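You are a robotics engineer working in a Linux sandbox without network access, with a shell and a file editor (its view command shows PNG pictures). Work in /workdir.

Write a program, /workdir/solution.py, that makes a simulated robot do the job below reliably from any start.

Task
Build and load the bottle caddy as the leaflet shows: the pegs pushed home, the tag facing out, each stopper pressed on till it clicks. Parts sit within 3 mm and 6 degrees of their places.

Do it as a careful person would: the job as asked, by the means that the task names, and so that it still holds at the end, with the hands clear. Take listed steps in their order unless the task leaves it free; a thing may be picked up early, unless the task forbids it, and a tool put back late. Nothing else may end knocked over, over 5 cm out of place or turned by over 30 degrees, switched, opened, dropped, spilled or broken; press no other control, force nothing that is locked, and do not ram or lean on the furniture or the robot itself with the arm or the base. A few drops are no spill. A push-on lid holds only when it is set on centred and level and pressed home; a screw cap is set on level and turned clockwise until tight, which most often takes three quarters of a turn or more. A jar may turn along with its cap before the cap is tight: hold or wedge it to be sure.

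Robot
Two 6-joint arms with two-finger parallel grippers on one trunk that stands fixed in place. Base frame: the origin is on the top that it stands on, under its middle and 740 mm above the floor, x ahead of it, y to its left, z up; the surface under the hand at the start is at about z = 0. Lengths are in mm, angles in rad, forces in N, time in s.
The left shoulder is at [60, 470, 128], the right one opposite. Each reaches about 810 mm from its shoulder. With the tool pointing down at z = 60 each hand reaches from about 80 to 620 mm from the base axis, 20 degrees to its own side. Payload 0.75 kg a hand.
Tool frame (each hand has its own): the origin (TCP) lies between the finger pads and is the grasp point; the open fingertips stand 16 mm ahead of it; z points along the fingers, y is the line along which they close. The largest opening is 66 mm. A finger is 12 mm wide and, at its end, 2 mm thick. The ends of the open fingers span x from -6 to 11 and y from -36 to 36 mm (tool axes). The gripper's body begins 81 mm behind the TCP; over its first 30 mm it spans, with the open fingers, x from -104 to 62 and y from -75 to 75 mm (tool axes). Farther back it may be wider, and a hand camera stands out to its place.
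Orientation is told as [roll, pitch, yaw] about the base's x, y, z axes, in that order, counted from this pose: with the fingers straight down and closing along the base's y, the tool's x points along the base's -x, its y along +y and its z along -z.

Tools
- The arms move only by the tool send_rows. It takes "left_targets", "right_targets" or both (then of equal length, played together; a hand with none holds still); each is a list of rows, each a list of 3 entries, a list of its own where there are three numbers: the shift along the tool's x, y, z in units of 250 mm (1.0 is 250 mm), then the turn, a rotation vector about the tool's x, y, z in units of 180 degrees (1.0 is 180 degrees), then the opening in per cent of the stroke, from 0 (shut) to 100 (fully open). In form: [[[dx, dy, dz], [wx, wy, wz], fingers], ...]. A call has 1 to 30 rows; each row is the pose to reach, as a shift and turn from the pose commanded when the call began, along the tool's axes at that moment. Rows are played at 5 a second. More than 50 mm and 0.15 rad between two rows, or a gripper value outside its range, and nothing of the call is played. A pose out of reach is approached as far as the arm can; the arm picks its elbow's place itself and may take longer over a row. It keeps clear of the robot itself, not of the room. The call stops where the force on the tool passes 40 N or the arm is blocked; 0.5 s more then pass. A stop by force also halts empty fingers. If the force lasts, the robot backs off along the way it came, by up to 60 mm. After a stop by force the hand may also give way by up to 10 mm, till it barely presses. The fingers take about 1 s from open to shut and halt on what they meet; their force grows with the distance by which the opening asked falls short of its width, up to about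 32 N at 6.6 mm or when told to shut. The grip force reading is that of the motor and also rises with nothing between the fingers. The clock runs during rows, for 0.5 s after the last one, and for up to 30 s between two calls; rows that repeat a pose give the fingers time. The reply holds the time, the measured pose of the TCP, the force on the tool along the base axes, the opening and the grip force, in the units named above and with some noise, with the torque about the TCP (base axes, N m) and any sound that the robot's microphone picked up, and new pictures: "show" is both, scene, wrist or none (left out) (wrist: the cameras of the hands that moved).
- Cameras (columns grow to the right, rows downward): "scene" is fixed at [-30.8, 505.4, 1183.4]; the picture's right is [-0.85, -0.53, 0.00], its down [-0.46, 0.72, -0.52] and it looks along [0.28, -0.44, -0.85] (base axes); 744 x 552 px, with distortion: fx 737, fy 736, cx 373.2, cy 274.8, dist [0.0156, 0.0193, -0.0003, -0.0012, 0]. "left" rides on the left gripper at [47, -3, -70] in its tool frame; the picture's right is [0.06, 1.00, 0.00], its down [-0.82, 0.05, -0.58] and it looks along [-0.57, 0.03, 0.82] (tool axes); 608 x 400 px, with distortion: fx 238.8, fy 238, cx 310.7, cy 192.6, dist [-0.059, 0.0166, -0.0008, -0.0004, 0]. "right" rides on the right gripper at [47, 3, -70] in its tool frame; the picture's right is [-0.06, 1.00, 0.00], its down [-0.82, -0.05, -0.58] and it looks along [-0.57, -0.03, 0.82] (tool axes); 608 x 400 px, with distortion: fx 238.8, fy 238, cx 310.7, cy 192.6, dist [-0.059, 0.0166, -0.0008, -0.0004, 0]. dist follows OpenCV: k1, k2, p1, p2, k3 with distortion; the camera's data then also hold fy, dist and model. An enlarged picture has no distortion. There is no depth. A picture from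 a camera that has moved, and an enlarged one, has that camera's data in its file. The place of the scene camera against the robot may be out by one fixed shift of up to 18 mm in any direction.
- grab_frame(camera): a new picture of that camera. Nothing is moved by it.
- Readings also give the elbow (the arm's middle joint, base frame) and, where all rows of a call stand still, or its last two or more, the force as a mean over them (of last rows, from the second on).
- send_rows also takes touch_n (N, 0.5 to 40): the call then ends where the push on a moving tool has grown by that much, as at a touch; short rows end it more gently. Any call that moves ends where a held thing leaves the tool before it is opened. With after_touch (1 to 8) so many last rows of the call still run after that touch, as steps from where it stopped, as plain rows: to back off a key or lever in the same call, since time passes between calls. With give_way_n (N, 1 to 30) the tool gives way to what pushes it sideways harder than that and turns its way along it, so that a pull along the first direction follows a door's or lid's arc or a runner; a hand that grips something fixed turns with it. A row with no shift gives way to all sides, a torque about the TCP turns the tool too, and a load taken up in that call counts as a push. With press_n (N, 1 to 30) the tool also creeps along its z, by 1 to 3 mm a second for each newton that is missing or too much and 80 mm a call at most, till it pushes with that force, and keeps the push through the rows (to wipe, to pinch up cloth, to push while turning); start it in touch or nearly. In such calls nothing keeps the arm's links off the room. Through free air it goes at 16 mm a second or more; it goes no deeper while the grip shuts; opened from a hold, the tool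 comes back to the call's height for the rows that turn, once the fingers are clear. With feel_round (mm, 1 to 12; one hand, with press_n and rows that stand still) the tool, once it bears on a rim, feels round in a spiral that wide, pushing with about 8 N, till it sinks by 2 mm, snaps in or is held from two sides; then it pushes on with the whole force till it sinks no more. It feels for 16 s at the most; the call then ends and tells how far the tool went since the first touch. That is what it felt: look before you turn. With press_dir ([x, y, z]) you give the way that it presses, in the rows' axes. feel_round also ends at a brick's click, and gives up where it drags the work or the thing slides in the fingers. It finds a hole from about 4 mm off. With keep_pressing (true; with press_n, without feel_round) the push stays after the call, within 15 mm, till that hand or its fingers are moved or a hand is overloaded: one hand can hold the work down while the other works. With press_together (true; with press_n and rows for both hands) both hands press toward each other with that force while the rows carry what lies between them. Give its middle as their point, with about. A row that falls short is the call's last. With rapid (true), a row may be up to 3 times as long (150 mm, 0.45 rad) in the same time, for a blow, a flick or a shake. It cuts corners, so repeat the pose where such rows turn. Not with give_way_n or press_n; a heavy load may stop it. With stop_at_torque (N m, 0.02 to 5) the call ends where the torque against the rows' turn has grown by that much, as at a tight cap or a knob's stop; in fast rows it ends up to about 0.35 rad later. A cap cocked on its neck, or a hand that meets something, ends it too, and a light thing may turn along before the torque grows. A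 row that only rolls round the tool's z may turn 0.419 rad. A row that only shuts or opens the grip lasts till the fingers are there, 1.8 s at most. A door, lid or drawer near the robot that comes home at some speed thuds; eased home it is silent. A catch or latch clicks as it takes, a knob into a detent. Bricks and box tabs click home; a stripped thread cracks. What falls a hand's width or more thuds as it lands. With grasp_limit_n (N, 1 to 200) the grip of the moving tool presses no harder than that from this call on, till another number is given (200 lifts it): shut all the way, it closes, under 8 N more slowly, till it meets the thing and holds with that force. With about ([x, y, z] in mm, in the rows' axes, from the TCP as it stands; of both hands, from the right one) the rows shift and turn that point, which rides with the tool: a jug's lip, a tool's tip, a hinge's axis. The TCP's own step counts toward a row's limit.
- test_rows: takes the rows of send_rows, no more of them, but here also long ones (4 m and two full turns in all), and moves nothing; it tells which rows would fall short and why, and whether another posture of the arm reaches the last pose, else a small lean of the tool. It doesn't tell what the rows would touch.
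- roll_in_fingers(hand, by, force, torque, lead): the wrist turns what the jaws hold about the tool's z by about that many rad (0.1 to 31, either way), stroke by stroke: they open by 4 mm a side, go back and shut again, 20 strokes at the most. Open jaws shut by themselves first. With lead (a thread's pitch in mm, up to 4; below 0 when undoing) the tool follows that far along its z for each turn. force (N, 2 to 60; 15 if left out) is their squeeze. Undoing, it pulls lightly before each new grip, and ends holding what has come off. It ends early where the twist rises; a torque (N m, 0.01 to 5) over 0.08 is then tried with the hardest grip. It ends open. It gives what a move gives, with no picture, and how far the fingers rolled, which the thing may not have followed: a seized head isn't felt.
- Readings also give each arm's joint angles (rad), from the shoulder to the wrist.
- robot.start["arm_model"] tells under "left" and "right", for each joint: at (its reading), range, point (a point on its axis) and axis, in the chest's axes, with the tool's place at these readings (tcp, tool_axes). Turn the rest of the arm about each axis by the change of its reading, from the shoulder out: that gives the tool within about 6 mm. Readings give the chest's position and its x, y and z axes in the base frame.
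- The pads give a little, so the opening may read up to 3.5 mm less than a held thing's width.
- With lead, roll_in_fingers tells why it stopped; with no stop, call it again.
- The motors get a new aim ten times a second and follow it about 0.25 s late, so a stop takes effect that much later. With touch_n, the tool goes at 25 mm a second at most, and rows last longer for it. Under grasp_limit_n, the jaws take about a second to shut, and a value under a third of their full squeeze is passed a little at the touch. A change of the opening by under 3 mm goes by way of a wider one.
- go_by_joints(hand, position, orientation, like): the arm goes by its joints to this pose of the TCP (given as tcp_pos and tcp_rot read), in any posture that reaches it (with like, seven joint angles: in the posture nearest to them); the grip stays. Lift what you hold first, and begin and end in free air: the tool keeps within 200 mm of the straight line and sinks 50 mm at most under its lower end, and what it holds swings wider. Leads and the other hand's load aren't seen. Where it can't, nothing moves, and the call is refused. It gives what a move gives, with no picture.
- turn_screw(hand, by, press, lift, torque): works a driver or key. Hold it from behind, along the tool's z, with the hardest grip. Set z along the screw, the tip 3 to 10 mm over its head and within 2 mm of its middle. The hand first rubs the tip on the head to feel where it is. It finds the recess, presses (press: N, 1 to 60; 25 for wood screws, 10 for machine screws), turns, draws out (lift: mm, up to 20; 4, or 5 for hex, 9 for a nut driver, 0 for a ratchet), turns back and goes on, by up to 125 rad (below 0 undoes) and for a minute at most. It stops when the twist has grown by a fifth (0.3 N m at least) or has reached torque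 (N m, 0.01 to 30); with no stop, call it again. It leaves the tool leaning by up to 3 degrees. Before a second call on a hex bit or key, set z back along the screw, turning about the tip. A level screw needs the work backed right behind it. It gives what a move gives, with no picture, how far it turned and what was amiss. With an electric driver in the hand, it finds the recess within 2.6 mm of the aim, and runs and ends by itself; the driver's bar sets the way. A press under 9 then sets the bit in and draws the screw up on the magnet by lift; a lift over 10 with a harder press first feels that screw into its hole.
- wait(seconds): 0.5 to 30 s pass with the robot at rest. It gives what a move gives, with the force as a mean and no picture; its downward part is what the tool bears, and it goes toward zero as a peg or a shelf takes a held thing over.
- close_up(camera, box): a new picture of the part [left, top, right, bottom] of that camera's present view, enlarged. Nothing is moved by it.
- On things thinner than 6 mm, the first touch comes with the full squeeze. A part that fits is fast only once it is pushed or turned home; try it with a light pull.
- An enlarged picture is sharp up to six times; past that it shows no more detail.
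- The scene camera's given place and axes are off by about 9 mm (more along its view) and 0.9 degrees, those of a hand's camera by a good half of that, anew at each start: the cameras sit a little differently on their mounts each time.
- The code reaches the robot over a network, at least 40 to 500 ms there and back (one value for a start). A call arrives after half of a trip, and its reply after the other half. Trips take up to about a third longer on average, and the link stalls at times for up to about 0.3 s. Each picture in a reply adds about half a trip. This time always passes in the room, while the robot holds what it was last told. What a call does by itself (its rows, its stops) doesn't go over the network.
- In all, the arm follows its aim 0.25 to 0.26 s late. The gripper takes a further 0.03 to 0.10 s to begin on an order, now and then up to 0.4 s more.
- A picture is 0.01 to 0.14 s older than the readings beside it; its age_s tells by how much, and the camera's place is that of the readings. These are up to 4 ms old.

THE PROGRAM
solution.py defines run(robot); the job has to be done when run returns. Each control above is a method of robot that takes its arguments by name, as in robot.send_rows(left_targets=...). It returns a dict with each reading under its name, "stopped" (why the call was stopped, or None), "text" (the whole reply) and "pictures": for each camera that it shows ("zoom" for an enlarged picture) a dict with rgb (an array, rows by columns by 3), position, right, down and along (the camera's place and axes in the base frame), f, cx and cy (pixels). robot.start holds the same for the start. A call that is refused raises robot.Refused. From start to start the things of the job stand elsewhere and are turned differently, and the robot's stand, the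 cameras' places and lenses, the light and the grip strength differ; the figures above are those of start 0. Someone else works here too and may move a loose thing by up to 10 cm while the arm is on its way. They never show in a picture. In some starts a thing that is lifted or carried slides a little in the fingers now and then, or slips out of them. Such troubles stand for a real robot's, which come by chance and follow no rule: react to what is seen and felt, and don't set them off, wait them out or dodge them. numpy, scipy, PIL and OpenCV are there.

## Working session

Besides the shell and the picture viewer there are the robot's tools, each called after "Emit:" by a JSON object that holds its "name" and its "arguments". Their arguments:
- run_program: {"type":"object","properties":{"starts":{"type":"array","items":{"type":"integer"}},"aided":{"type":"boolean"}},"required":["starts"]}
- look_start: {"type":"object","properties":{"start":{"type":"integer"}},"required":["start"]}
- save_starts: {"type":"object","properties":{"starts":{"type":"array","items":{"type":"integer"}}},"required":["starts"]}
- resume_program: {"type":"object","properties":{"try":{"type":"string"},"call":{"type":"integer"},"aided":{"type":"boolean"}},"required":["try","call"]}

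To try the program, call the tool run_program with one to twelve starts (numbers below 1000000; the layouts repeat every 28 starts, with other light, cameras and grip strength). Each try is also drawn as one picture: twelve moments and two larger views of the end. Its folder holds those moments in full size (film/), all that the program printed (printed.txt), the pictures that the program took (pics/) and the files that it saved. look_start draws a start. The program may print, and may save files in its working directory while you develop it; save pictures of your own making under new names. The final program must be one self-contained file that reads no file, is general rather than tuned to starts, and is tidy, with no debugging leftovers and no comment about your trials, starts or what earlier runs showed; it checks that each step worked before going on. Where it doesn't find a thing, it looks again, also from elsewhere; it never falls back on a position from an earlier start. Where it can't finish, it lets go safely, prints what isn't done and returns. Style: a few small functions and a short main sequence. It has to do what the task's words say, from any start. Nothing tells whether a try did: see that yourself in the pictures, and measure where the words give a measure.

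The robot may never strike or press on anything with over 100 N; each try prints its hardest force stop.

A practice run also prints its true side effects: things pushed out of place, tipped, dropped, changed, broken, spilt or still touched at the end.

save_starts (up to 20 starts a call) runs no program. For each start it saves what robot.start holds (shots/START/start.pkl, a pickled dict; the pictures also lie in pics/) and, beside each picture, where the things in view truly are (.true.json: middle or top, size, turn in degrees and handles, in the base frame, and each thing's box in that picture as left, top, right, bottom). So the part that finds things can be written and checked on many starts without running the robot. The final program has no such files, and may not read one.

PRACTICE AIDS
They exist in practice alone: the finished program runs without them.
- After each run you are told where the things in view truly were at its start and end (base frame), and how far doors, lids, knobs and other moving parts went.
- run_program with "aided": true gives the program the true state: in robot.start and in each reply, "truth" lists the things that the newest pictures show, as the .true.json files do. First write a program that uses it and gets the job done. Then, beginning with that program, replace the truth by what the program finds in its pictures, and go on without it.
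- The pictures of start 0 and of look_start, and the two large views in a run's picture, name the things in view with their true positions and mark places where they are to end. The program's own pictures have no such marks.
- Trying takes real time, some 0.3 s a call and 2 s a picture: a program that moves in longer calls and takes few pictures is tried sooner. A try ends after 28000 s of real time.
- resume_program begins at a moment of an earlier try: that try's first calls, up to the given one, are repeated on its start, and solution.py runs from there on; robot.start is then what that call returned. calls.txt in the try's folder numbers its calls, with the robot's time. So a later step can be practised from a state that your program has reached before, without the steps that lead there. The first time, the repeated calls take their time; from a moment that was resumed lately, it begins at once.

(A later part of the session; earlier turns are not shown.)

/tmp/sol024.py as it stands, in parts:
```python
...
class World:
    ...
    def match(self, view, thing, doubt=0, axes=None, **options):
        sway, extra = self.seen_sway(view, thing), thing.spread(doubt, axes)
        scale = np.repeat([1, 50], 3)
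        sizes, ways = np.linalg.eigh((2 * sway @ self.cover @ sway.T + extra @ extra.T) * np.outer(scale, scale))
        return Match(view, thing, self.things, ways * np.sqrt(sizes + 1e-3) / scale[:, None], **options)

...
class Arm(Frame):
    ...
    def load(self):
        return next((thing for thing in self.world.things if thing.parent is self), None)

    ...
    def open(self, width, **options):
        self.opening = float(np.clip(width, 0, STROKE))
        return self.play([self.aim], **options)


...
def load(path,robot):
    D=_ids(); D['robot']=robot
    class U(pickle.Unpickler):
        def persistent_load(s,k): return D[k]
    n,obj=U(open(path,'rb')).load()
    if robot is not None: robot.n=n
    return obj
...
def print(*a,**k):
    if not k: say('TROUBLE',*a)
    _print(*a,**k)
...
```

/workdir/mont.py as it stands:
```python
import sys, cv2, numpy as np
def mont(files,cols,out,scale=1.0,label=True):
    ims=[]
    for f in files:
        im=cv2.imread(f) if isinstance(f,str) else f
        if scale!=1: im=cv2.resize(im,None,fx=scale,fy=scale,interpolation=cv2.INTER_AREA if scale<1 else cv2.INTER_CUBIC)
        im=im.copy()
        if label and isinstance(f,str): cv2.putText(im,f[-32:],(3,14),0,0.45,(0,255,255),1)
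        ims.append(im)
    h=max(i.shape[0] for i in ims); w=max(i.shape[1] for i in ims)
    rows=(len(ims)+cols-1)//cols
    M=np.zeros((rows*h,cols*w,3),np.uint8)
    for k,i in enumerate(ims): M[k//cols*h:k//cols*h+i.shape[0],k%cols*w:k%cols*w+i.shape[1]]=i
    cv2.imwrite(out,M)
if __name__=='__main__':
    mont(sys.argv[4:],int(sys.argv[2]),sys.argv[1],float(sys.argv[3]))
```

```bash
cd /workdir; rm -f v/a.png; D=runs/024_start165; python3 -c "
import cv2,numpy as np
a=cv2.imread('$D/o_153.png')[120:320,220:400]; b=cv2.imread('$D/o_085.png'); c=cv2.imread('$D/o_091.png')
r=lambda i:cv2.resize(i,(i.shape[1]*800//i.shape[0],800),interpolation=cv2.INTER_CUBIC)
g=lambda i:(255*(i/255)**0.65).astype(np.uint8)
cv2.imwrite('v/a.png',g(np.hstack([r(a),r(b[:,180:440]),r(c[:,180:440])])))"; cat src/b_shapes.py | sed -n '75,176p'
```

```text
            colour[wooden[(abs(height[:, None] - self.boxes[:, 1, 2]) > 1e-3).all(1)]] = SHADED_WOOD
        return depth, colour


class Drilled(Shape):
    """A shape with the dark peg holes in its end walls."""

    def edges(self, eye):
        points, along = super().edges(eye)
        sine, cosine = np.sin(np.arange(24) * np.pi / 12), np.cos(np.arange(24) * np.pi / 12)
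        rim = np.c_[np.full(24, np.copysign(78, eye[0])), 3.7 * cosine, 68 + 3.7 * sine]
        return np.r_[points, rim], np.r_[along, np.c_[0 * sine, -sine, cosine]]

    def cast(self, eye, rays):
        depth, colour = super().cast(eye, rays)
        met = eye + np.minimum(depth, 1e6)[:, None] * rays
        return depth, np.where(np.hypot(met[:, 1], met[:, 2] - 68) < 3.7, WALNUT, colour)


def cast_boxes(boxes, eye, rays):
    slabs = (boxes - eye)[None] / np.where(rays == 0, 1e-12, rays)[:, None, None]
    enter, leave = slabs.min(2).max(2), slabs.max(2).min(2)
    return np.where((enter < leave) & (leave > 0), enter, np.inf)


def cast_profile(profile, eye, rays):
    (r0, z0), (r1, z1) = profile[:-1, :2].T, profile[1:, :2].T
    z1 = np.where(z1 == z0, z0 + 0.02, z1)
    slope = (r1 - r0) / (z1 - z0)
    radius, grow = r0 + slope * (eye[2] - z0), slope * rays[:, 2:]
    a = (rays[:, :2] ** 2).sum(1)[:, None] - grow ** 2 + 1e-12
    b = (rays[:, :2] @ eye[:2])[:, None] - radius * grow
    square = b ** 2 - a * (eye[:2] @ eye[:2] - radius ** 2)
    roots = (np.multiply.outer([-1, 1], np.sqrt(np.maximum(square, 0))) - b) / a
    z = eye[2] + roots * rays[:, 2:]
    return np.where((square > 0) & (roots > 0) & ((z - z0) * (z - z1) <= 0), roots, np.inf).min(0)


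def cast_things(things, eye, rays):
    depth, colour = np.full(len(rays), np.inf), np.full(len(rays), TABLE)
    for thing in things:
        far, paint = thing.shape.cast(apply(inverse(thing.pose), eye), rays @ thing.pose[:3, :3])
        colour, depth = np.where(far < depth, paint, colour), np.minimum(far, depth)
    return depth, colour


class Thing(Frame):
    def __init__(self, name, shape, local, parent=None):
        super().__init__(local, parent)
        self.name, self.shape = name, shape

    @property
    def corners(self):
        return apply(self.pose, list(itertools.product(*self.shape.bounds.T)))

    @property
    def middle(self):
        return apply(self.pose, self.shape.bounds.mean(0))


def bottle_shape(glass):
    return Shape(profile=[(0, 0, glass), (26, 0, glass), (27.5, 2.5, glass), (27.6, 55.4, glass), (27.9, 95.3, WHITE),
                          (26.7, 101, glass), (24.1, 110, glass), (15.3, 126.5, glass), (12, 163, glass),
                          (13.3, 165, glass), (13.3, 177.8, glass), (0, 177.8, glass)])


def stopper_shape(cap):
    return Shape(profile=[(0, 0, cap), (6, 0, cap), (8.4, 4, cap), (8.4, 10, cap), (13.5, 10, RED), (13.6, 13, RED),
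                          (13.9, 25, cap), (12, 27.5, cap), (0, 28, cap)], spacing=1.5)


CADDY = Drilled(block((-78, 78), (-77, 77), (0, 8), WOOD)
                + block((69, 78), (-77, 77), (8, 85.8), WOOD, "x")
                + block((64.1, 69), (6.7, 71), (8, 85.8), WOOD, "xy")
                + block((-69, 69), (71, 77), (8, 59.7), WOOD, "y")
                + block((3.7, 64.1), (67.1, 71), (8, 59.7), WOOD, "xy")
                + block((25.8, 28.8), (-84.6, -77), (18, 46), BRASS, "x")
                + block((21.8, 25.8), (-84.6, -82.2), (18, 46), BRASS, "x")
                + block((-28.8, 28.8), (-84.6, -77), (15, 18), BRASS))
STAND = Shape(block((-60, 60), (-75, 75), (0, 8), WOOD)
              + [part for ys in ((-75, -57.7), (-52.3, -8.7), (-1.3, 43.3), (56.7, 75))
                 for part in block((-60, 60), ys, (8, 29.6), WOOD)])
DIVIDER = Shape(block((-70.3, 70.3), (-2.95, 2.95), (0, 33), WOOD)
                + block((6.9, 70.3), (-2.95, 2.95), (33, 66), WOOD, "x"), spacing=2)
HANDLE = Shape(block((3.7, 68.3), (-6, 6), (0, 34), WALNUT, "x") + block((-68.3, 68.3), (-6, 6), (34, 120), WALNUT)
               + block((43, 68.3), (-6, 6), (120, 148), WALNUT, "x") + block((-60, 60), (-6, 6), (148, 168), WALNUT),
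               spacing=2, blind=lambda p: ((abs(p[:, 0]) > 48) & (p[:, 2] > 147))
               | ((abs(abs(p[:, 0]) - 38) < 6) & (abs(p[:, 2] - 134) < 15)))
TAG = Shape(block((-24.9, 24.9), (-1.95, 1.95), (0, 62), SLATE), spacing=1.5)
PEG = Shape([part for half in 7.45 + 1.3 * np.eye(3) for part in block(*np.outer(half, (-1, 1)), RED)],
            [(3, 8.6, WOOD), (3, 32, WOOD), (1.8, 34, WOOD), (0, 34, WOOD)], spacing=1.2, rounded=True)
STRIP = Shape(block((-22, 22), (-100, 100), (0, 16), WOOD))
BOTTLES = {glass: bottle_shape(glass) for glass in (BROWN, GREEN)}
STOPPERS = {cap: stopper_shape(cap) for cap in (YELLOW, WHITE)}
LEAFLET = Shape(block((-210, 210), (0, 3), (0, 297), WHITE), spacing=8)
LEAFLET_FOOT = Shape(block((-210, 210), (0, 190), (0, 2), WHITE), spacing=8)
ROOM = Shape(block((-2000, 0), (-2000, 2000), (-500, 0), TABLE) + block((0, 500), (-2000, 2000), (0, 900), TABLE)
             + block((-2000, 0), (660, 2000), (0, 200), TABLE, "y"), spacing=4000)
POST = Shape(profile=[(0, 0, SLATE), (50, 0, WHITE), (50, 45, WHITE), (35, 110, SLATE), (0, 110, SLATE)])
POLE = Shape(block((-18, 18), (-18, 18), (0, 900), SLATE), spacing=300)
FOOT = Shape(profile=[(0, 0, SLATE), (105, 0, SLATE), (105, 12, SLATE), (68, 13, SLATE), (62, 80, SLATE),
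                      (50, 170, SLATE), (0, 170, SLATE)])
```

View /workdir/v/a.png

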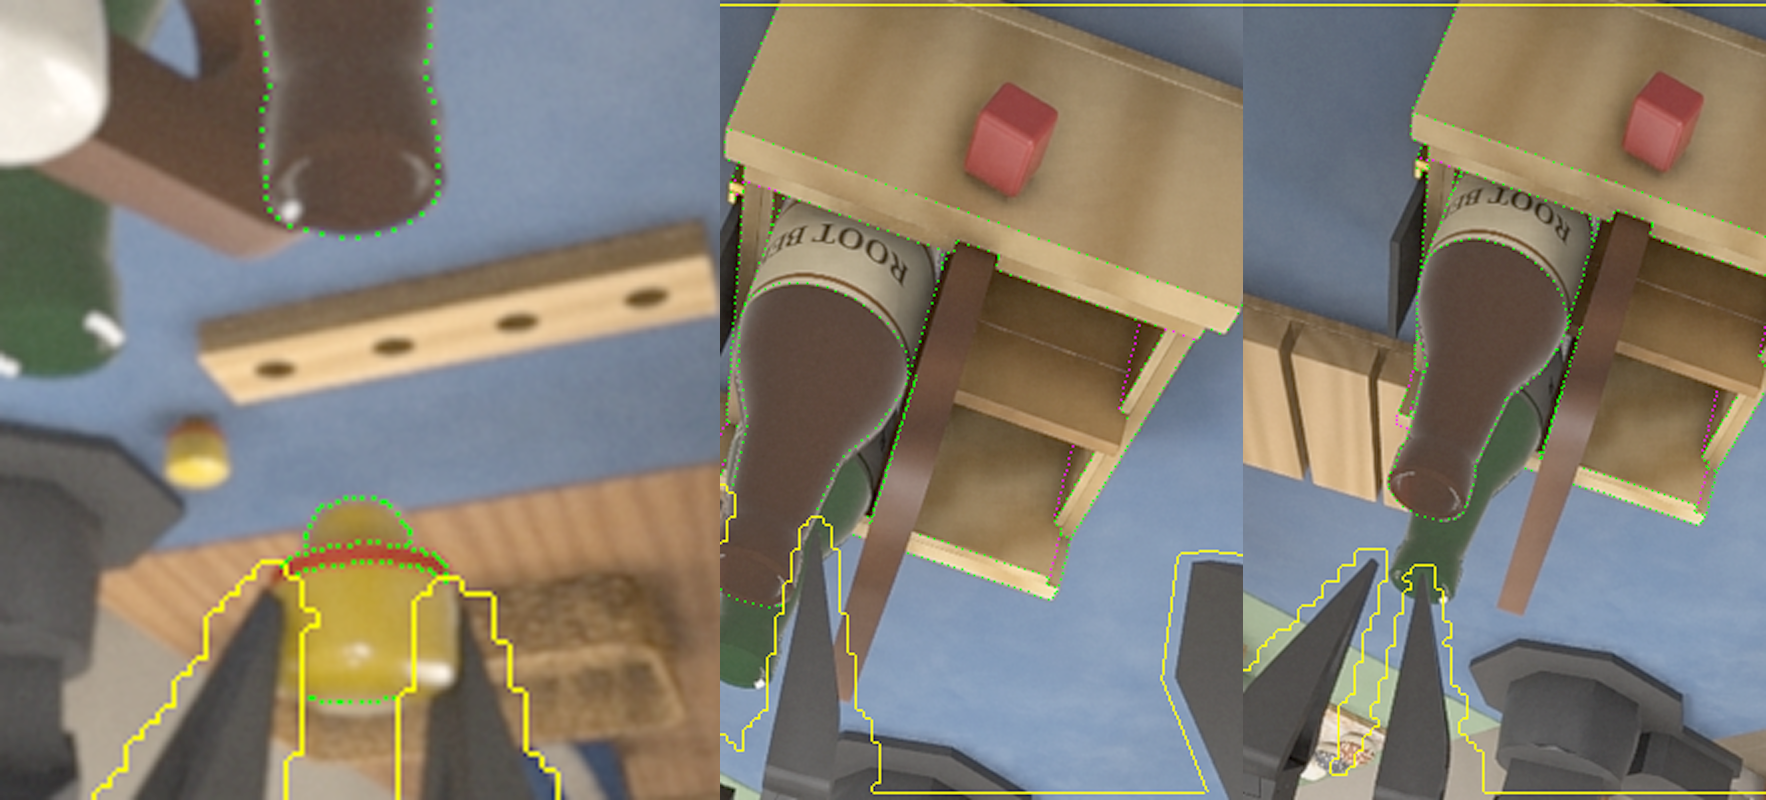

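```bash
cd /workdir; cat > dev/s1.py <<'E'
import re,glob,sys,numpy as np
rows=[]
for f in sorted(glob.glob('runs/02[0-4]_*/log.txt')):
    for l in open(f):
        m=re.match(r'o(\d+) c(\d+) (\S+) ((?:\d\.\d\d )+)/(\d+) s(\S+) \[(.*?)\](.*)',l)
        if not m: continue
        sh=[float(x) for x in m[4].split()]
        if len(sh)>1 and max(sh[1:])>max(sh[0],0.52)+0.08 and 'NOT SEEN' not in l: rows.append((m[3],max(sh)-sh[0],f[5:17],m[1],sh,m[5],m[6],m[7],'held' if 'rel' in l else ''))
for r in sorted(rows): print(r[0],'%.2f'%r[1],*r[2:])
E
python3 dev/s1.py | cut -c1-130
```

```text
bottle 0.08 020_start118 101 [0.71, 0.79, 0.76] 63 1.8  3.5 4.7 -0.7 0.7 -0.9 -0.  
bottle 0.08 020_start118 99 [0.82, 0.81, 0.9] 137 1.6 -6.9 -5. 0.2 -2.1 3.1 1.9 held
bottle 0.08 020_start122 99 [0.73, 0.81] 162 0.5 -1.2 -1. 2.2 -0.4 0.6 -0.  
bottle 0.08 022_start162 110 [0.82, 0.9] 108 1.5  7.6 2. -2.4 0.5 -2.8 -0.5 held
bottle 0.08 022_start162 87 [0.69, 0.77, 0.71] 87 0.9 -0.5 0.9 0. 0.1 0.3 0.1 
bottle 0.09 020_start112 69 [0.67, 0.74, 0.76] 180 1.1  0.5 -0.4 2.2 1.7 1.7 0.4 held
bottle 0.09 024_start127 122 [0.65, 0.55, 0.74] 58 1.7 -14.5 -4.8 20.1 -2.5 6. -0.7 held
bottle 0.09 024_start165 108 [0.63, 0.72] 124 2.2 -5.8 2.3 -8.7 1.6 5. -0.  
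bottle 0.09 024_start164 111 [0.71, 0.79, 0.8] 167 1.0  8.1 -4.1 -1.3 -1.3 -3. 1.3 held
bottle 0.09 024_start166 92 [0.71, 0.71, 0.8] 74 0.4  2.6 -2.4 0.2 -1.6 -1.1 0.  held
bottle 0.10 022_start145 112 [0.78, 0.88] 56 1.9 -0.6 -0.2 0.7 -0.3 0.2 -0.  
bottle 0.10 022_start145 123 [0.75, 0.85] 158 1.5 -2.9 2.9 4. 2.4 2.6 -0.  
bottle 0.10 024_start165 100 [0.74, 0.84] 120 0.7  1.9 -0.5 3.5 -0.7 -2.7 -0.  
bottle 0.10 024_start165 85 [0.67, 0.68, 0.77] 118 1.9 -11.2 -0.3 -6.5 0.5 8.9 -0.2 held
bottle 0.11 024_start142 127 [0.76, 0.87] 141 0.8 -2.1 -0. 3.8 0.2 2.4 0.  
bottle 0.11 022_start156 95 [0.7, 0.79, 0.81] 78 0.5  7.5 2.3 0.2 0.9 -4.2 0.5 held
bottle 0.12 024_start142 102 [0.81, 0.93] 58 1.6 -0.3 -0.1 -0.4 -0.2 -0.2 0.1 
bottle 0.13 022_start145 89 [0.7, 0.83] 150 0.9  2.7 0.6 0.5 0.5 -1.2 0.  
bottle 0.14 020_start118 92 [0.6, 0.74, 0.58] 87 0.6  2.1 1.9 1.9 0.4 -0.8 -0.3 held
bottle 0.14 024_start167 92 [0.64, 0.78, 0.78] 67 1.3 -3.7 5.7 0.2 3.9 2.3 0.  held
bottle 0.16 020_start122 106 [0.74, 0.9] 155 0.8 -0.9 -2.3 0.9 -1.6 0.7 -0.  
bottle 0.26 024_start127 125 [0.61, 0.87] 167 1.8  4.2 1.4 -10.4 1. -1.3 0.2 held
bottle 0.29 020_start118 149 [0.53, 0.82, 0.81] 71 2.4  0.5 -7.1 0.8 -4.5 -0.3 -0.3 
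bottle 0.32 020_start122 116 [0.51, 0.82, 0.83] 191 1.2  0.2 0.8 -17. 0. -0.1 0.  held
bottle 0.38 024_start164 145 [0.39, 0.38, 0.77] 188 2.0  -1.5 -0.1 -26.4 0.2 0.2 -0.  held
bottle 0.70 020_start118 148 [0.27, 0.97] 59 2.9 -0.5 7.3 -1.2 4.6 0.8 0.1 
caddy 0.08 024_start165 160 [0.71, 0.79, 0.78] 241 1.0 -0.5 0.2 -0.2 0.3 0. -0.3 
caddy 0.09 022_start156 153 [0.81, 0.9] 21 0.5  0. 1.7 0.1 0. -0. 0.2 
caddy 0.13 024_start127 169 [0.73, 0.86] 22 0.5  0.2 0.1 0.1 0. -0. 1.3 
caddy 0.23 024_start164 112 [0.74, 0.97] 305 1.2  4. -0.9 0.1 -0. 0. 1.1 
caddy 0.25 022_start162 76 [0.61, 0.86] 28 0.5 -0.8 0.5 -0.2 -0. 0.1 -1.  
caddy 0.27 020_start130 51 [0.37, 0.64] 149 2.4 11.4 -0.1 1.6 0. -0.1 -0.2 
caddy 0.36 024_start166 59 [0.53, 0.89] 338 1.3  2.5 0.2 0.6 0.1 -0. 0.8 
caddy 0.36 020_start130 57 [0.41, 0.77] 132 1.3 13.5 0.4 -0.1 0. -0.1 0.3 
caddy 0.48 024_start127 127 [0.35, 0.83] 171 2.1  7.7 -0.6 -0.3 0.1 -0. 0.8 
caddy 0.57 020_start130 63 [0.36, 0.93] 107 1.6 -13. 0.2 -0.5 0.1 -0.1 0.5 
caddy 0.72 020_start121 49 [0.23, 0.95] 132 1.1 -11. 1.9 -0.4 0.1 0. 1.6 
divider 0.15 024_start166 2 [0.79, 0.77, 0.94] 84 0.7 -0.3 -0.7 0.3 -0.7 0.4 0.1 
divider 0.16 020_start123 1 [0.81, 0.97] 30 0.3  0.2 0.5 -0. 0.7 0.1 0.  
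divider 0.19 022_start142 3 [0.72, 0.73, 0.91] 53 0.3  4.9 0.6 -1.9 0.4 -3.6 -0.3 held
divider 0.21 022_start162 1 [0.69, 0.73, 0.9] 51 0.8 -0. -0.1 -0.8 -0.2 -0.1 0.1 
divider 0.22 024_start142 1 [0.68, 0.68, 0.9] 136 0.6  0.4 1.2 0.4 0.6 -0.2 0.  
divider 0.25 022_start156 3 [0.59, 0.84, 0.84] 117 0.3  0.2 0. 0.3 0.3 0.6 -0.2 held
divider 0.34 022_start121 3 [0.55, 0.89] 84 0.5 0.8 1.5 0.4 0.9 0.2 0.5 held
divider 0.54 022_start127 5 [0.45, 0.99] 192 0.9 -6.6 -0.6 -6.3 -0.1 6.1 -0.3 held
divider 0.54 024_start127 5 [0.45, 0.99] 163 0.8 -5.5 -0.9 -5. -0.2 4.4 -0.3 held
handle 0.30 020_start133 11 [0.7, 0.68, 1.0] 42 2.2  -0.1 -1.1 -31.8 -0.4 -0.1 -0.6 held
peg 0.08 020_start125 48 [0.83, 0.91] 99 1.9 -1. -3.5 -2. 3.4 -7.1 3.6 
peg 0.08 022_start121 54 [0.73, 0.81] 43 2.5  2.5 1.6 -0.2 -1.4 -3.7 6.8 
peg 0.08 024_start151 48 [0.71, 0.77, 0.79] 47 0.4 -0.1 0.1 -0.3 -0.6 -0.9 -0.4 held
peg 0.09 020_start118 42 [0.73, 0.82, 0.82] 61 2.1 -0.6 1.3 -0.4 -1.6 -0.5 -1.2 held
peg 0.09 020_start120 59 [0.75, 0.84] 82 1.5 -0.9 2.6 -1.8 -2.9 -6.3 -2.7 
peg 0.09 022_start160 48 [0.79, 0.8, 0.88] 49 2.1  0. 0.2 -0.1 -3.7 -3.2 -2.6 held
peg 0.09 022_start160 54 [0.66, 0.75] 89 1.7  1.1 0.8 -0.4 -3.4 -6.4 -4.1 
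peg 0.09 024_start165 32 [0.79, 0.79, 0.88] 43 0.6  0.6 0. 0.6 -0.3 11.9 0.2 held
peg 0.09 024_start167 51 [0.81, 0.9] 20 0.5  0.3 -0.3 0.1 0.2 0. 0.3 held
peg 0.09 024_start167 63 [0.61, 0.7] 103 2.5 -2.3 -6.5 -1.1 2.8 -6.6 3.2 
peg 0.09 020_start118 68 [0.84, 0.78, 0.93] 27 0.5 -0.8 0. 1.2 -0.5 -8.3 -0.4 held
peg 0.09 022_start156 47 [0.7, 0.69, 0.79] 24 1.2  0.2 -0.8 1.2 2.2 5. -2.5 held
peg 0.09 022_start159 21 [0.83, 0.83, 0.92] 77 1.0  0.2 -1.1 -0.1 1.3 -0.3 1.2 held
peg 0.09 024_start142 42 [0.84, 0.93] 68 1.4  1.2 -0. 0.4 -0.2 -5.2 3.5 
peg 0.09 024_start161 43 [0.84, 0.82, 0.93] 75 2.8 -2.6 2.7 0.8 2.7 2.2 -2.3 held
peg 0.10 020_start121 45 [0.85, 0.95] 58 2.4 -2.2 -1.6 1.1 -1.8 3. 0.1 held
peg 0.10 020_start127 54 [0.74, 0.84, 0.83] 43 0.8 -0.3 -0.1 0.2 0.2 -5. -0.7 held
peg 0.10 022_start159 29 [0.54, 0.64] 106 3.1 -0.2 -2.8 -0.5 2.6 -7.7 8.4 
peg 0.10 024_start141 65 [0.73, 0.83] 87 1.5  2.9 1.7 0.3 2.7 -8. 0.5 
peg 0.10 024_start142 24 [0.84, 0.94] 62 1.2 -0.4 -0.1 -0. -1.5 3.4 -0.  held
peg 0.10 024_start164 25 [0.85, 0.86, 0.95] 79 2.3 -2.1 3. 0.1 0.5 0.3 0.1 held
peg 0.10 024_start166 49 [0.79, 0.89] 53 1.9 -1.7 1.1 -0.1 -1.3 -3. 5.3 
peg 0.10 020_start123 52 [0.57, 0.67] 55 1.3 -1.5 -1.1 -1.1 1.7 -9.2 0.5 
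peg 0.10 022_start121 37 [0.7, 0.8] 96 1.5  0.5 2.1 -0.4 -3. -5.8 -3.2 
peg 0.10 022_start143 29 [0.83, 0.93] 68 0.9  0.3 -1.7 0.5 -4.7 -1.6 -0.8 
peg 0.11 020_start120 46 [0.81, 0.82, 0.92] 53 1.0 -1.1 -1.8 1.4 1. -4.4 0.2 held
peg 0.11 022_start162 29 [0.85, 0.96] 85 1.5  0.6 -1.1 -0.7 1.5 -5.3 -3.6 
peg 0.11 024_start127 79 [0.8, 0.91] 87 1.9  0. -3.3 -1.8 2.7 -6.8 4.1 
peg 0.11 024_start165 53 [0.77, 0.88] 43 2.9  2.8 -2.2 -0.5 0.6 -2.7 8.  
peg 0.12 020_start129 43 [0.77, 0.89] 73 1.7  2.8 -0.1 1. 0.5 -3.1 4.2 
peg 0.12 020_start129 64 [0.71, 0.83] 36 1.8  1.2 0.8 -0. 6.8 2.2 -4.7 
peg 0.12 022_start154 71 [0.85, 0.97] 80 1.6  1.4 0.5 -0. 3. -4. -4.2 
peg 0.12 024_start161 37 [0.84, 0.86, 0.96] 74 2.0 -1.7 2.2 1. 1.6 2.1 -1.7 held
peg 0.12 024_start164 86 [0.69, 0.68, 0.81] 32 0.7 -0.5 0.4 0. -0.5 0.4 -1.5 held
peg 0.13 020_start129 60 [0.84, 0.97] 62 1.2  0.7 2.5 3.3 2.9 -6. -0.1 
peg 0.13 022_start141 89 [0.63, 0.76] 88 1.9  0.8 -2.1 -0.7 3.1 -6.9 4.7 
peg 0.13 022_start160 50 [0.63, 0.67, 0.76] 33 0.5 -0.2 -0.1 0.2 0.4 0.2 -2.1 held
peg 0.13 022_start162 21 [0.78, 0.91] 68 3.3 -4.8 -5.7 1.9 -1. 2.2 -0.3 held
peg 0.13 024_start141 60 [0.75, 0.79, 0.88] 25 0.8  0.1 0.2 0.2 -1.4 2.2 3.  held
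peg 0.13 024_start164 72 [0.7, 0.83] 92 2.5  5.1 -3.4 0.5 -0.4 -6.6 -4.  
peg 0.14 022_start145 52 [0.59, 0.73] 52 2.3  6.4 1.9 1.4 -1.6 -1.7 -2.  
peg 0.14 024_start161 30 [0.79, 0.93] 99 2.1 -1.2 -4.5 -1.6 3.9 -7. 3.2 
peg 0.14 024_start164 82 [0.78, 0.81, 0.92] 73 1.2 -0.8 1. 0. -1.7 0.1 -1.1 held
peg 0.15 022_start156 49 [0.69, 0.84] 85 1.7 -1.4 3.7 -2.8 -2.6 -8.2 -1.4 
peg 0.16 022_start142 41 [0.79, 0.73, 0.95] 22 0.5  2.7 -0.2 1. -0.1 -6.5 0.1 held
peg 0.16 020_start118 72 [0.71, 0.87] 97 1.3 -1.2 3.4 -0.1 3.5 -2.4 -1.7 
peg 0.16 024_start166 27 [0.69, 0.76, 0.85] 13 0.2 -0. 0. 0.4 0.1 3.7 -0.5 held
peg 0.18 024_start165 50 [0.65, 0.83] 104 2.0 -2.8 -4.4 0.1 3.9 -7.5 1.1 
peg 0.20 020_start125 52 [0.63, 0.83] 66 3.4  2.2 0.2 -0.2 -0.4 -6.4 -9.9 
peg 0.20 020_start133 49 [0.51, 0.71] 116 4.2 -6.2 0.6 -0.4 0.9 -4. 11.  
peg 0.20 024_start141 62 [0.56, 0.76] 95 2.2 -0.4 -3.7 -1.4 2.3 -6.9 4.9 
peg 0.20 020_start125 51 [0.48, 0.68] 73 1.5  1.9 -2.4 -0.4 3.3 -8.4 -0.2 
peg 0.21 022_start143 50 [0.79, 1.0] 17 1.2  0.4 1.2 0.9 8.8 -0.3 -1.2 
peg 0.21 024_start165 46 [0.72, 0.93] 14 0.3 -0.2 0.1 -1.3 0. 0.9 -0.  held
peg 0.24 020_start118 73 [0.61, 0.85] 27 1.6  0.4 -0.8 0.5 -8.1 -1.3 3.4 
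peg 0.24 022_start156 52 [0.68, 0.92] 53 1.5  0.9 -0.4 -0.5 3.8 -8.9 2.4 
peg 0.25 022_start160 58 [0.65, 0.9] 29 1.6 -0.1 0.9 1.2 7.3 -1.9 -4.1 
peg 0.29 020_start120 63 [0.62, 0.91] 33 2.8  0.1 0.7 0.8 3. -3.3 -8.4 
peg 0.29 022_start143 49 [0.59, 0.88] 69 1.4  0.8 -0. 0.2 2.4 -0.7 4.2 
peg 0.29 024_start127 83 [0.58, 0.87] 23 2.2  0.4 0.3 1.2 -11.3 0.3 5.  
peg 0.29 024_start153 52 [0.39, 0.68] 56 2.2  4.9 1.8 1.2 -5.2 -8.3 -1.8 
peg 0.30 022_start154 74 [0.53, 0.83] 24 1.4  0.2 -0.9 1.1 -8.6 0.3 2.6 
peg 0.32 022_start141 93 [0.57, 0.89] 35 1.8 -0.5 0.6 1.6 8.3 -2.2 -4.3 
peg 0.35 020_start123 29 [0.47, 0.82] 33 1.5  0.8 -1.5 -0.3 -6.3 -0.7 3.5 
peg 0.36 020_start123 54 [0.59, 0.95] 41 4.2 -3.6 -0.1 1.4 -1.2 -2.3 12.1 
peg 0.39 024_start166 50 [0.55, 0.94] 18 2.7 -0.1 0.7 -0.8 -3.8 15.3 -5.5 
peg 0.41 022_start162 49 [0.51, 0.92] 85 4.4  0.6 -0.3 -0.6 0.6 -8.6 13.  
peg 0.41 024_start164 91 [0.48, 0.89] 84 3.8  1. 0.6 -0.6 1.3 -8.1 11.  
peg 0.42 022_start159 49 [0.55, 0.97] 35 2.0  -0. -0.9 1.2 -10.6 1. 4.  
peg 0.44 020_start133 50 [0.5, 0.94] 18 2.6 -0.2 1.2 -0.9 -3.8 14.7 -5.6 
peg 0.46 020_start130 45 [0.33, 0.54, 0.79] 14 0.6  1.1 -0.3 -0.8 -0.3 6.6 -1.2 held
stopper 0.08 024_start165 153 [0.82, 0.89, 0.9] 82 3.1 18.1 5.1 -6.7 -0. 0.1 0.3 held
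stopper 0.09 020_start133 140 [0.78, 0.87] 94 1.9 -1.4 2.9 3. 1.3 -0.3 -0.  
stopper 0.09 024_start167 140 [0.76, 0.85, 0.83] 80 2.5  6.6 4.6 6.4 -2.9 4.4 -0.2 held
stopper 0.14 024_start161 152 [0.6, 0.71, 0.74] 65 1.9  1.8 0.8 -1.2 -0.5 -4.2 0.  
stopper 0.19 024_start153 144 [0.6, 0.74, 0.79] 19 0.5  1.2 0.4 0.3 -3.6 3.8 0.8 held
tag 0.08 024_start165 57 [0.84, 0.92] 121 1.2  7.1 0.4 4. 0.3 -2.7 0.2 held
tag 0.13 020_start123 55 [0.84, 0.97] 78 1.0  0.2 -0.1 -0.1 2.8 0.1 -1.1 
```

```bash
cd /workdir; for d in runs/024*; do echo "$d $(grep 'RESULT peg' $d/log.txt | sed 's/RESULT peg//; s/\[\]//' | tr '\n' ' ')"; done; python3 -c "
import json
for t in json.load(open('shots/0/pics/000_scene.true.json'))['things']:
    if 'peg' in t['name']: print(t)"
```

```text
runs/024_start127  [ 1. 1.3 -8. 2.2 -2.7 -0.3]   [ 0.7 -2.3 -4.9 2.8 -6.8 3.4]   [ 0.7 -0.8 -0. -0.3 -0.8 0.3]   [ 0.3 0.3 1.1 -11.9 0.3 4.3]  
runs/024_start141  [ 0.2 -2.8 -6.3 3.2 -6.6 3. ]   [ 0.3 -2.9 -6.4 2.2 -6.8 4.2]   [ 1.3 -0.1 0.3 2.8 -8.2 0.3]   [ 0.5 0.6 0.3 1.1 -0.9 0.2]  
runs/024_start142  [ 0.2 -0.6 -4.3 -0.4 -5.2 3.2]   [ 0.4 1.2 -3.4 1.5 -1.2 0.2]   [-0.1 1.7 -0.1 2. -0.6 1.2]   [-0.1 0.4 -0.2 1.4 -0.5 0.5]  
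runs/024_start147  [ 0.8 0.5 -5. 0.1 -1.5 0.7]  
runs/024_start151  [ 0.5 -0.4 -3.6 -0.3 -1.1 0.2]   [ 0.9 1. -5.1 1.7 -1.8 -1.1]   [ 0.1 0.5 0.1 0.9 -0. 2.7]   [ 0. 1.8 0.2 -0.8 -0.6 -0.2]  
runs/024_start153  [ 0.9 -1.2 -4.6 -1.2 -2.1 0.5]   [ 0.1 0.5 -4.4 0.9 -1.3 -0. ]   [ 1.7 2. 0.3 -5.1 -7.5 -1.4]   [ 0.7 0.5 0.4 -0.2 0.7 0.6]  
runs/024_start161  [ 0.4 -2.6 -6.1 4. -7.1 2.6]   [ 0.5 1. 0.1 1.4 -1.6 -0.4]   [ 0.6 0.5 -0. 1. -2.4 -0.1]   [ 0.3 -0.4 0.7 -0.5 -0.2 0.7]  
runs/024_start163 
runs/024_start164  [ 0.5 1.9 -9.7 -0.4 -6.6 -3. ]   [ 1.1 0.2 -3.5 1.2 -3.3 -4.6]   [ 0.2 0.8 -0.8 1.3 -8. 10.9]   [ 0.2 -1. 2.3 -0.1 -0. 0.1]  
runs/024_start165  [ 0.5 0.7 -3.1 0.9 -2. -0.3]   [-0.5 -1.9 -4.3 4. -7.6 0.9]   [ 1.6 -0.1 0. 0.3 -2.6 6.5]   [ 0.5 -0.3 0.5 0.5 -1. -0.1]  
runs/024_start166  [-0.3 -1.4 -3.9 2. -7.4 -0.2]   [ 0.8 1.3 -1.8 1.1 -2.1 -0.3]   [-0.9 1. -0. -1.4 -4.5 3.7]   [-0.1 0.5 -0.6 -2.5 14.8 -5.3]  
runs/024_start167  [ 0.9 0.7 -0.9 0.6 -0.9 -0.2]   [-0.1 -3.5 -1.6 2.9 -6.7 1.8]   [ 0.7 -0.7 0.2 -1.7 -1.7 -0.5]   [ 0.5 0.9 -0.1 1.3 -1.7 0. ]  
{'name': 'locking peg', 'centre': [485.0, 135.0, 9.0], 'size': [43.0, 18.0, 18.0], 'yaw': -25.0, 'tilt': 0, 'foot_top_z': [0.0, 18.0], 'box': [242, 317, 256, 338]}
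{'name': 'locking peg', 'centre': [486.0, 227.0, 9.0], 'size': [43.0, 18.0, 18.0], 'yaw': -27.0, 'tilt': 0, 'foot_top_z': [0.0, 18.0], 'box': [209, 357, 225, 381]}
```

```bash
cd /workdir; rm -f v/a.png; F=""; for d in 024_start164 024_start166 024_start153 022_start162; do for n in $(grep -B1 'RESULT peg' runs/$d/log.txt | grep -o '^o[0-9]*' | tail -3 | tr -d o); do F="$F runs/$d/o_$(printf %03d $n).png"; done; done; python3 mont.py v/a.png 3 0.8 $F
```

```text
(no output)
```

View /workdir/v/a.png

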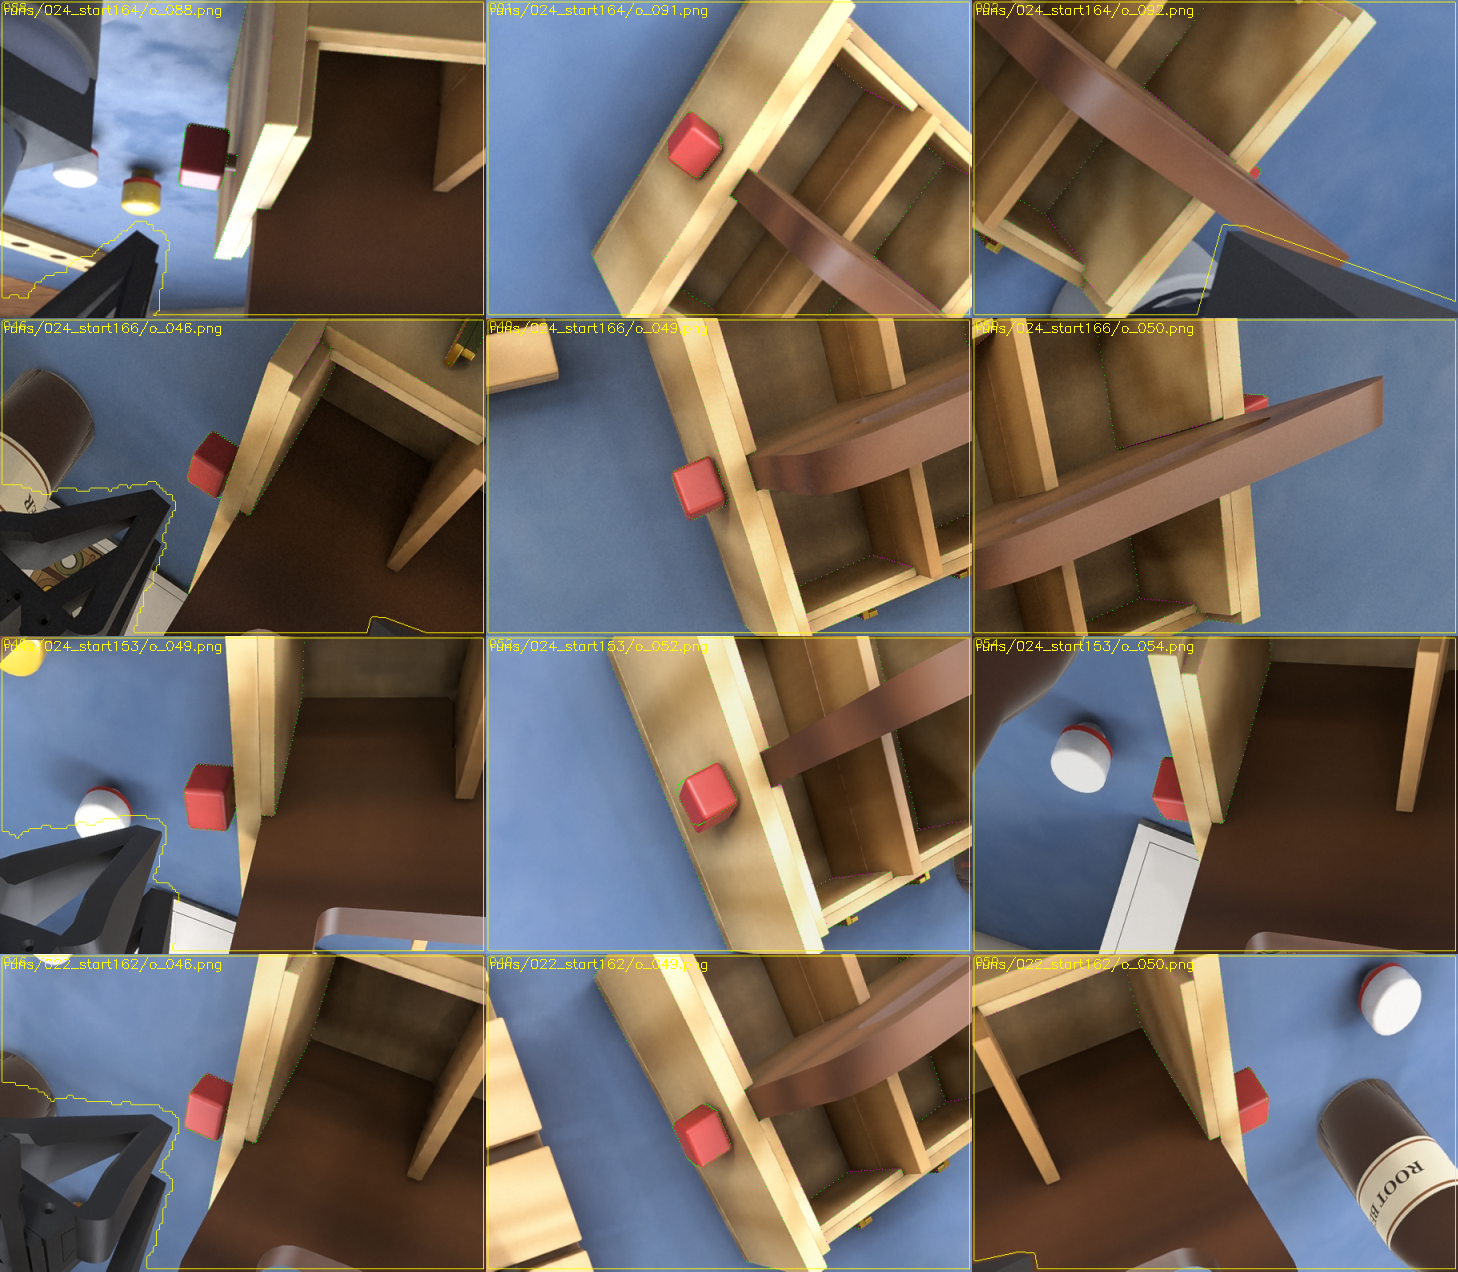

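```bash
cd /workdir; grep -h -B1 "LET_GO .* stopper" runs/02[0-4]*/log.txt | grep " P " | awk '{print ($0 ~ /snap.\] *$/) ? "snap":"none"}' | sort | uniq -c; grep -c PRESS_DOWN runs/02[0-4]*/log.txt | grep -v ":0"; grep -h "RESULT .*stopper" runs/02[0-4]*/log.txt | grep -v "\['snap'\]"; grep -B1 "PRESS_DOWN" runs/02[0-4]*/log.txt | grep RESULT | cut -c1-120; grep -h "TROUBLE" runs/02[2-4]*/log.txt | cut -c1-90 | sort | uniq -c | sort -rn; grep -h "heard" runs/02[0-4]*/log.txt | grep -o "heard.*" | sort | uniq -c
```

```text
      1 none
     71 snap
     24 TROUBLE peg: no hand can bring the part to its place
      8 TROUBLE stopper: the yellow stopper isn't seen in its place
      8 TROUBLE stopper: no hand can bring the part to its place
      5 TROUBLE bottle: the brown bottle doesn't sit right
      4 TROUBLE divider: no hand can bring the part to its place
      4 TROUBLE bottle: the green bottle doesn't sit right
      3 TROUBLE divider: the divider was not where it had been
      3 TROUBLE Stopped, as too many attempts went wrong. Not done: peg, tag, bottle, bottle, bott
      2 TROUBLE stopper: the white stopper was not where it had been
      2 TROUBLE peg: the right arm was held up on its way: None
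      2 TROUBLE peg: the peg doesn't find its hole
      1 TROUBLE stopper: the yellow stopper was not where it had been
      1 TROUBLE peg: the peg was not where it had been
      1 TROUBLE peg: the left arm falls short
      1 TROUBLE divider: the left arm was held up on its way: stopped in row 1 (left hand): the he
      1 TROUBLE bottle: the right arm was held up on its way: stopped in row 1 (right hand): the h
      1 TROUBLE bottle: the brown bottle was not where it had been
      1 TROUBLE Stopped, as too many attempts went wrong. Not done: stopper, stopper.
      1 TROUBLE Stopped, as too many attempts went wrong. Not done: stopper, stopper, stopper.
      1 TROUBLE Stopped, as too many attempts went wrong. Not done: divider, handle, peg, peg, tag
      1 TROUBLE Stopped, as the brown bottle can't be found. Not done: peg, tag, bottle, bottle, b
      1 heard': 'thud'}
      1 heard: thud
```

```bash
cd /workdir; cat dev/fake.py dev/t1.py dev/d7.py dev/sub.py; cat src/a_geometry.py
```

```text
class Fake:
    """kinematic stand-in: perfect arms, no pictures"""
    class Refused(Exception): pass
    def __init__(s,n):
        s.start=pickle.load(open(f'/workdir/shots/{n}/start.pkl','rb')); s.start['truth']=truth(n)
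        s.r=dict(s.start); s.P={h:readpose(s.r,h) for h in('left','right')}; s.calls=0; s.rows=0
    def send_rows(s,**k):
        s.calls+=1
        for h in s.P:
            rows=k.get(h+'_targets')
            if rows:
                s.rows+=len(rows); last=s.P[h]
                for r in rows:
                    T=s.P[h]@from_twist(np.r_[np.array(r[0])*250,np.array(r[1])*np.pi]); d=to_twist(inverse(last)@T); last=T
                    assert norm(d[:3])<50 and norm(d[3:])<.15,d
                s.P[h]=T; s.r=dict(s.r); s.r[h+'_tcp_pos']=T[:3,3]; s.r[h+'_tcp_rot']=Rotation.from_matrix((T@DOWN)[:3,:3]).as_euler('xyz'); s.r[h+'_gripper_width']=rows[-1][2]*.66
        s.r['stopped']=None; s.r['text']=''; s.r['pictures']={}
        return s.r
exec(open('/workdir/dev/base.py').read()); exec(open('/workdir/dev/fake.py').read())
class F(Fake):
    W={'left':0,'right':0}
    def send_rows(s,**k):
        r=Fake.send_rows(s,**k)
        for h in s.P:
            if k.get(h+'_targets') and k[h+'_targets'][-1][2]==0: r[h+'_gripper_width']=s.W[h]
            r[h+'_mean force']=np.zeros(3)
        return r
    def go_by_joints(s,hand,position,**k):
        s.P[hand][:3,3]=position; s.r=dict(s.r); s.r[hand+'_tcp_pos']=position; s.r['stopped']=None; s.r['text']=''; return s.r
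class V:
    def __init__(s,a): s.pose=a.camera.pose
    def project(s,p): return p
    def shows(s,p): return np.array([True])
World.observe=lambda *a,**k:True; Arm.zoom=lambda a,*x:V(a)
SLACK=SLACK*1e-3; DROOP=DROOP*0
def check_table(a): pass
_take,_put,_shift,_print=take,put_down,shift_caddy,print
def take(a,t,g,wd,l):
    F.W[a.side]=wd; f=foot_gap(a.postures(t.pose@g))
    if f<15: out.append('f%d'%f)
    _take(a,t,g,wd,l)
def put_down(a,p): out.append(a.side[0]+'>'+a.load.name[-7:].strip()[:3]); _put(a,p)
def shift_caddy(c,a,g,wd,m): out.append('%s[%d %d %d]'%(a.side[0],*(m/[1,1,DEG]))); _shift(c,a,g,wd,m)
def see_seated(*a,**k): pass
def print(x): out.append('<'+x+'>') if '<'+x+'>' not in out else out.append('!')
for s in eval(sys.argv[1]):
    robot=F(s%28); w=World(); L,R=arms=[Arm(robot,'left',w),Arm(robot,'right',w)]; L.partner,R.partner=R,L; out=[]; t0=time.time(); G=np.random.default_rng(s)
    wake(arms); w.things+=true_things(truth(s%28)); c,=w.all(CADDY)
    for t in G.permutation(w.all(PEG,*BOTTLES.values(),*STOPPERS.values()))[:5*(s>27)]:
        for _ in range(30):
            P=shift(*G.uniform(50,100)*unit(G.normal(size=2)))@t.local; m=P[:3,3]*(1,1,0)+(0,0,10)
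            if min(gaps(o,m[None])[0] for o in w.things[1:] if o is not t)>t.shape.bounds[1,0]+18 and 0<m[0]<600 and abs(m[1])<530: t.local=P; break
    w.room.local=shift(max(640,*(t.corners[:,0].max()+50*(t.shape in KINDS) for t in w.things[5:])))
    for st in BUILDING+farthest_first(LOADING,R,c)+farthest_first(CLOSING,R,c):
        st.__init__(st.name,st.shape,st.seat,st.way,st.sides)
    try:
      for st in BUILDING+farthest_first(LOADING,R,c)+farthest_first(CLOSING,R,c):
        if not loose(w,st.shape):
            out.append('?'); st.part=w.place(Thing(st.name,st.shape,st.seat),st.seat,0,c); continue
        do_step(arms,st,c); w.place(st.part,st.turned(c),0,c)
    except Trouble as e: out.append('FAILED %s %s'%(st.name,[t.middle[:2].round() for t in loose(w,st.shape)]))
    _print(s,*out,'%.0fs'%(time.time()-t0),flush=True)
exec(open('/workdir/dev/d0.py').read())
exec(open('/workdir/dev/m_common.py').read())
print(len(FILES))
for k in sys.argv[1:]:
    f=FILES[int(k)] if k.isdigit() else k; w,L,R,pics,TT=open_survey(f); start=L.robot.start
    s=int(f.split('start')[1].split('/')[0]); ty=[t for t in truth(s%28) if 'caddy' in t['name']][0]['yaw']
    views=[]
    for a in (L,R):
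        a.find_fingers(pics[a]); views+=[a.view(p) for p in pics[a]]; a.note(a.reply)
    L.robot.grab_frame=lambda camera:start; old=[a.reply for a in (L,R)]
    if 'parked' not in start: [a.note(start) for a in (L,R)]
    views.append(overhead_view([L,R])); [a.note(r) for a,r in zip((L,R),old)]
    fam=kit(w); find(w,views,fam[0]); find(w,views,fam[1]); c=fam[1][0]; base=c.local; out=[]
    k0=round((ty*DEG-heading(base[:3,0]))/(np.pi/2))%4
    for j in range(4):
        c.local=base@turn(z=(k0+j)*np.pi/2); yes=n=sh=ct=0
        for v in views:
            px=v.recalled().project(apply(c.local,CADDY.points[CADDY.points[:,1]<-78])); px=np.round(px[v.shows(px)]).astype(int)
            cs,rs=px[v.cast(px,w.things)[1]==BRASS].T; yes+=(v.votes[rs,cs,BRASS]>0).sum(); n+=len(cs)
            m=w.match(v,c,(2,2,0,0,0,1)); sh+=m.share*m.count; ct+=m.count
        out.append('%d/%d %.2f'%(yes,n,sh/ct))
    print(f[-22:-11],'yaw',ty,'first guess off',k0,'|',' | '.join(out),flush=True)
def sub(f,a,b):
    f='/workdir/'+f; s=open(f).read(); assert s.count(a)==1,(f,a,s.count(a)); open(f,'w').write(s.replace(a,b))
def cut(f,a,b,new):
    f='/workdir/'+f; s=open(f).read(); i=s.index(a); j=s.index(b,i) if b else len(s); open(f,'w').write(s[:i]+new+s[j:])
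import itertools
import re
from contextlib import contextmanager, suppress
from functools import partial

import cv2
import numpy as np
from scipy import ndimage
from scipy.spatial.transform import Rotation

cv2.setNumThreads(1)
DEG = np.pi / 180
DOWN = np.diag([-1.0, 1.0, -1.0, 1.0])
UP = np.array([0.0, 0.0, 1.0])
CHANCE = np.random.default_rng(0)
norm = np.linalg.norm


class Trouble(Exception):
    """A step did not work out."""


class Lost(Exception):
    """A thing that the job needs is gone."""


def cheapest(options):
    """Of tuples that begin with a cost, the one with the least."""
    return min(options, key=lambda option: option[0], default=(np.inf,))


# ---------------------------------------------------------------- poses (4 x 4, mm)

def shift(x=0.0, y=0.0, z=0.0):
    pose = np.eye(4)
    pose[:3, 3] = x, y, z
    return pose


def turn(x=0.0, y=0.0, z=0.0):
    pose = np.eye(4)
    pose[:3, :3] = cv2.Rodrigues(np.array([x, y, z], float))[0]
    return pose


def inverse(pose):
    back = np.eye(4)
    back[:3, :3] = pose[:3, :3].T
    back[:3, 3] = -pose[:3, 3] @ pose[:3, :3]
    return back


def apply(pose, points):
    return np.asarray(points, float) @ pose[:3, :3].T + pose[:3, 3]


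def from_twist(twist):
    return shift(*twist[:3]) @ turn(*twist[3:])


def to_twist(pose):
    return np.r_[pose[:3, 3], Rotation.from_matrix(pose[:3, :3]).as_rotvec()]


def adjoint(pose):
    """Carries a twist from the pose's own frame to the frame that it is given in."""
    spin = pose[:3, :3]
    return np.block([[spin, np.cross(pose[:3, 3], spin.T).T], [np.zeros((3, 3)), spin]])


def unit(vectors):
    return vectors / np.maximum(norm(vectors, axis=-1, keepdims=True), 1e-9)


def wrap(angle):
    return (angle + np.pi) % (2 * np.pi) - np.pi


def heading(vector):
    return np.arctan2(vector[1], vector[0])


def on_table(x, y, yaw=0.0, z=0.0):
    return shift(x, y, z) @ turn(z=yaw)


def levelled(pose, z=0.0):
    return on_table(*pose[:2, 3], heading(pose[:3, 0]), z)


class Frame:
    """A pose, given in a parent frame or on the table."""

    def __init__(self, local, parent=None):
        self.local, self.parent = local, parent

    @property
    def pose(self):
        return self.local if self.parent is None else self.parent.pose @ self.local

    def effects(self):
        return adjoint(self.pose)

    def correct(self, error):
        self.local = self.local @ from_twist(error)

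    def spread(self, doubt, axes=None):
        """Columns of own twists for a doubt in mm and degrees along the axes (level ones if left out)."""
        axes = shift(*self.pose[:3, 3]) if axes is None else axes
        return adjoint(inverse(self.pose) @ axes) * doubt * np.repeat([1, DEG], 3)
```

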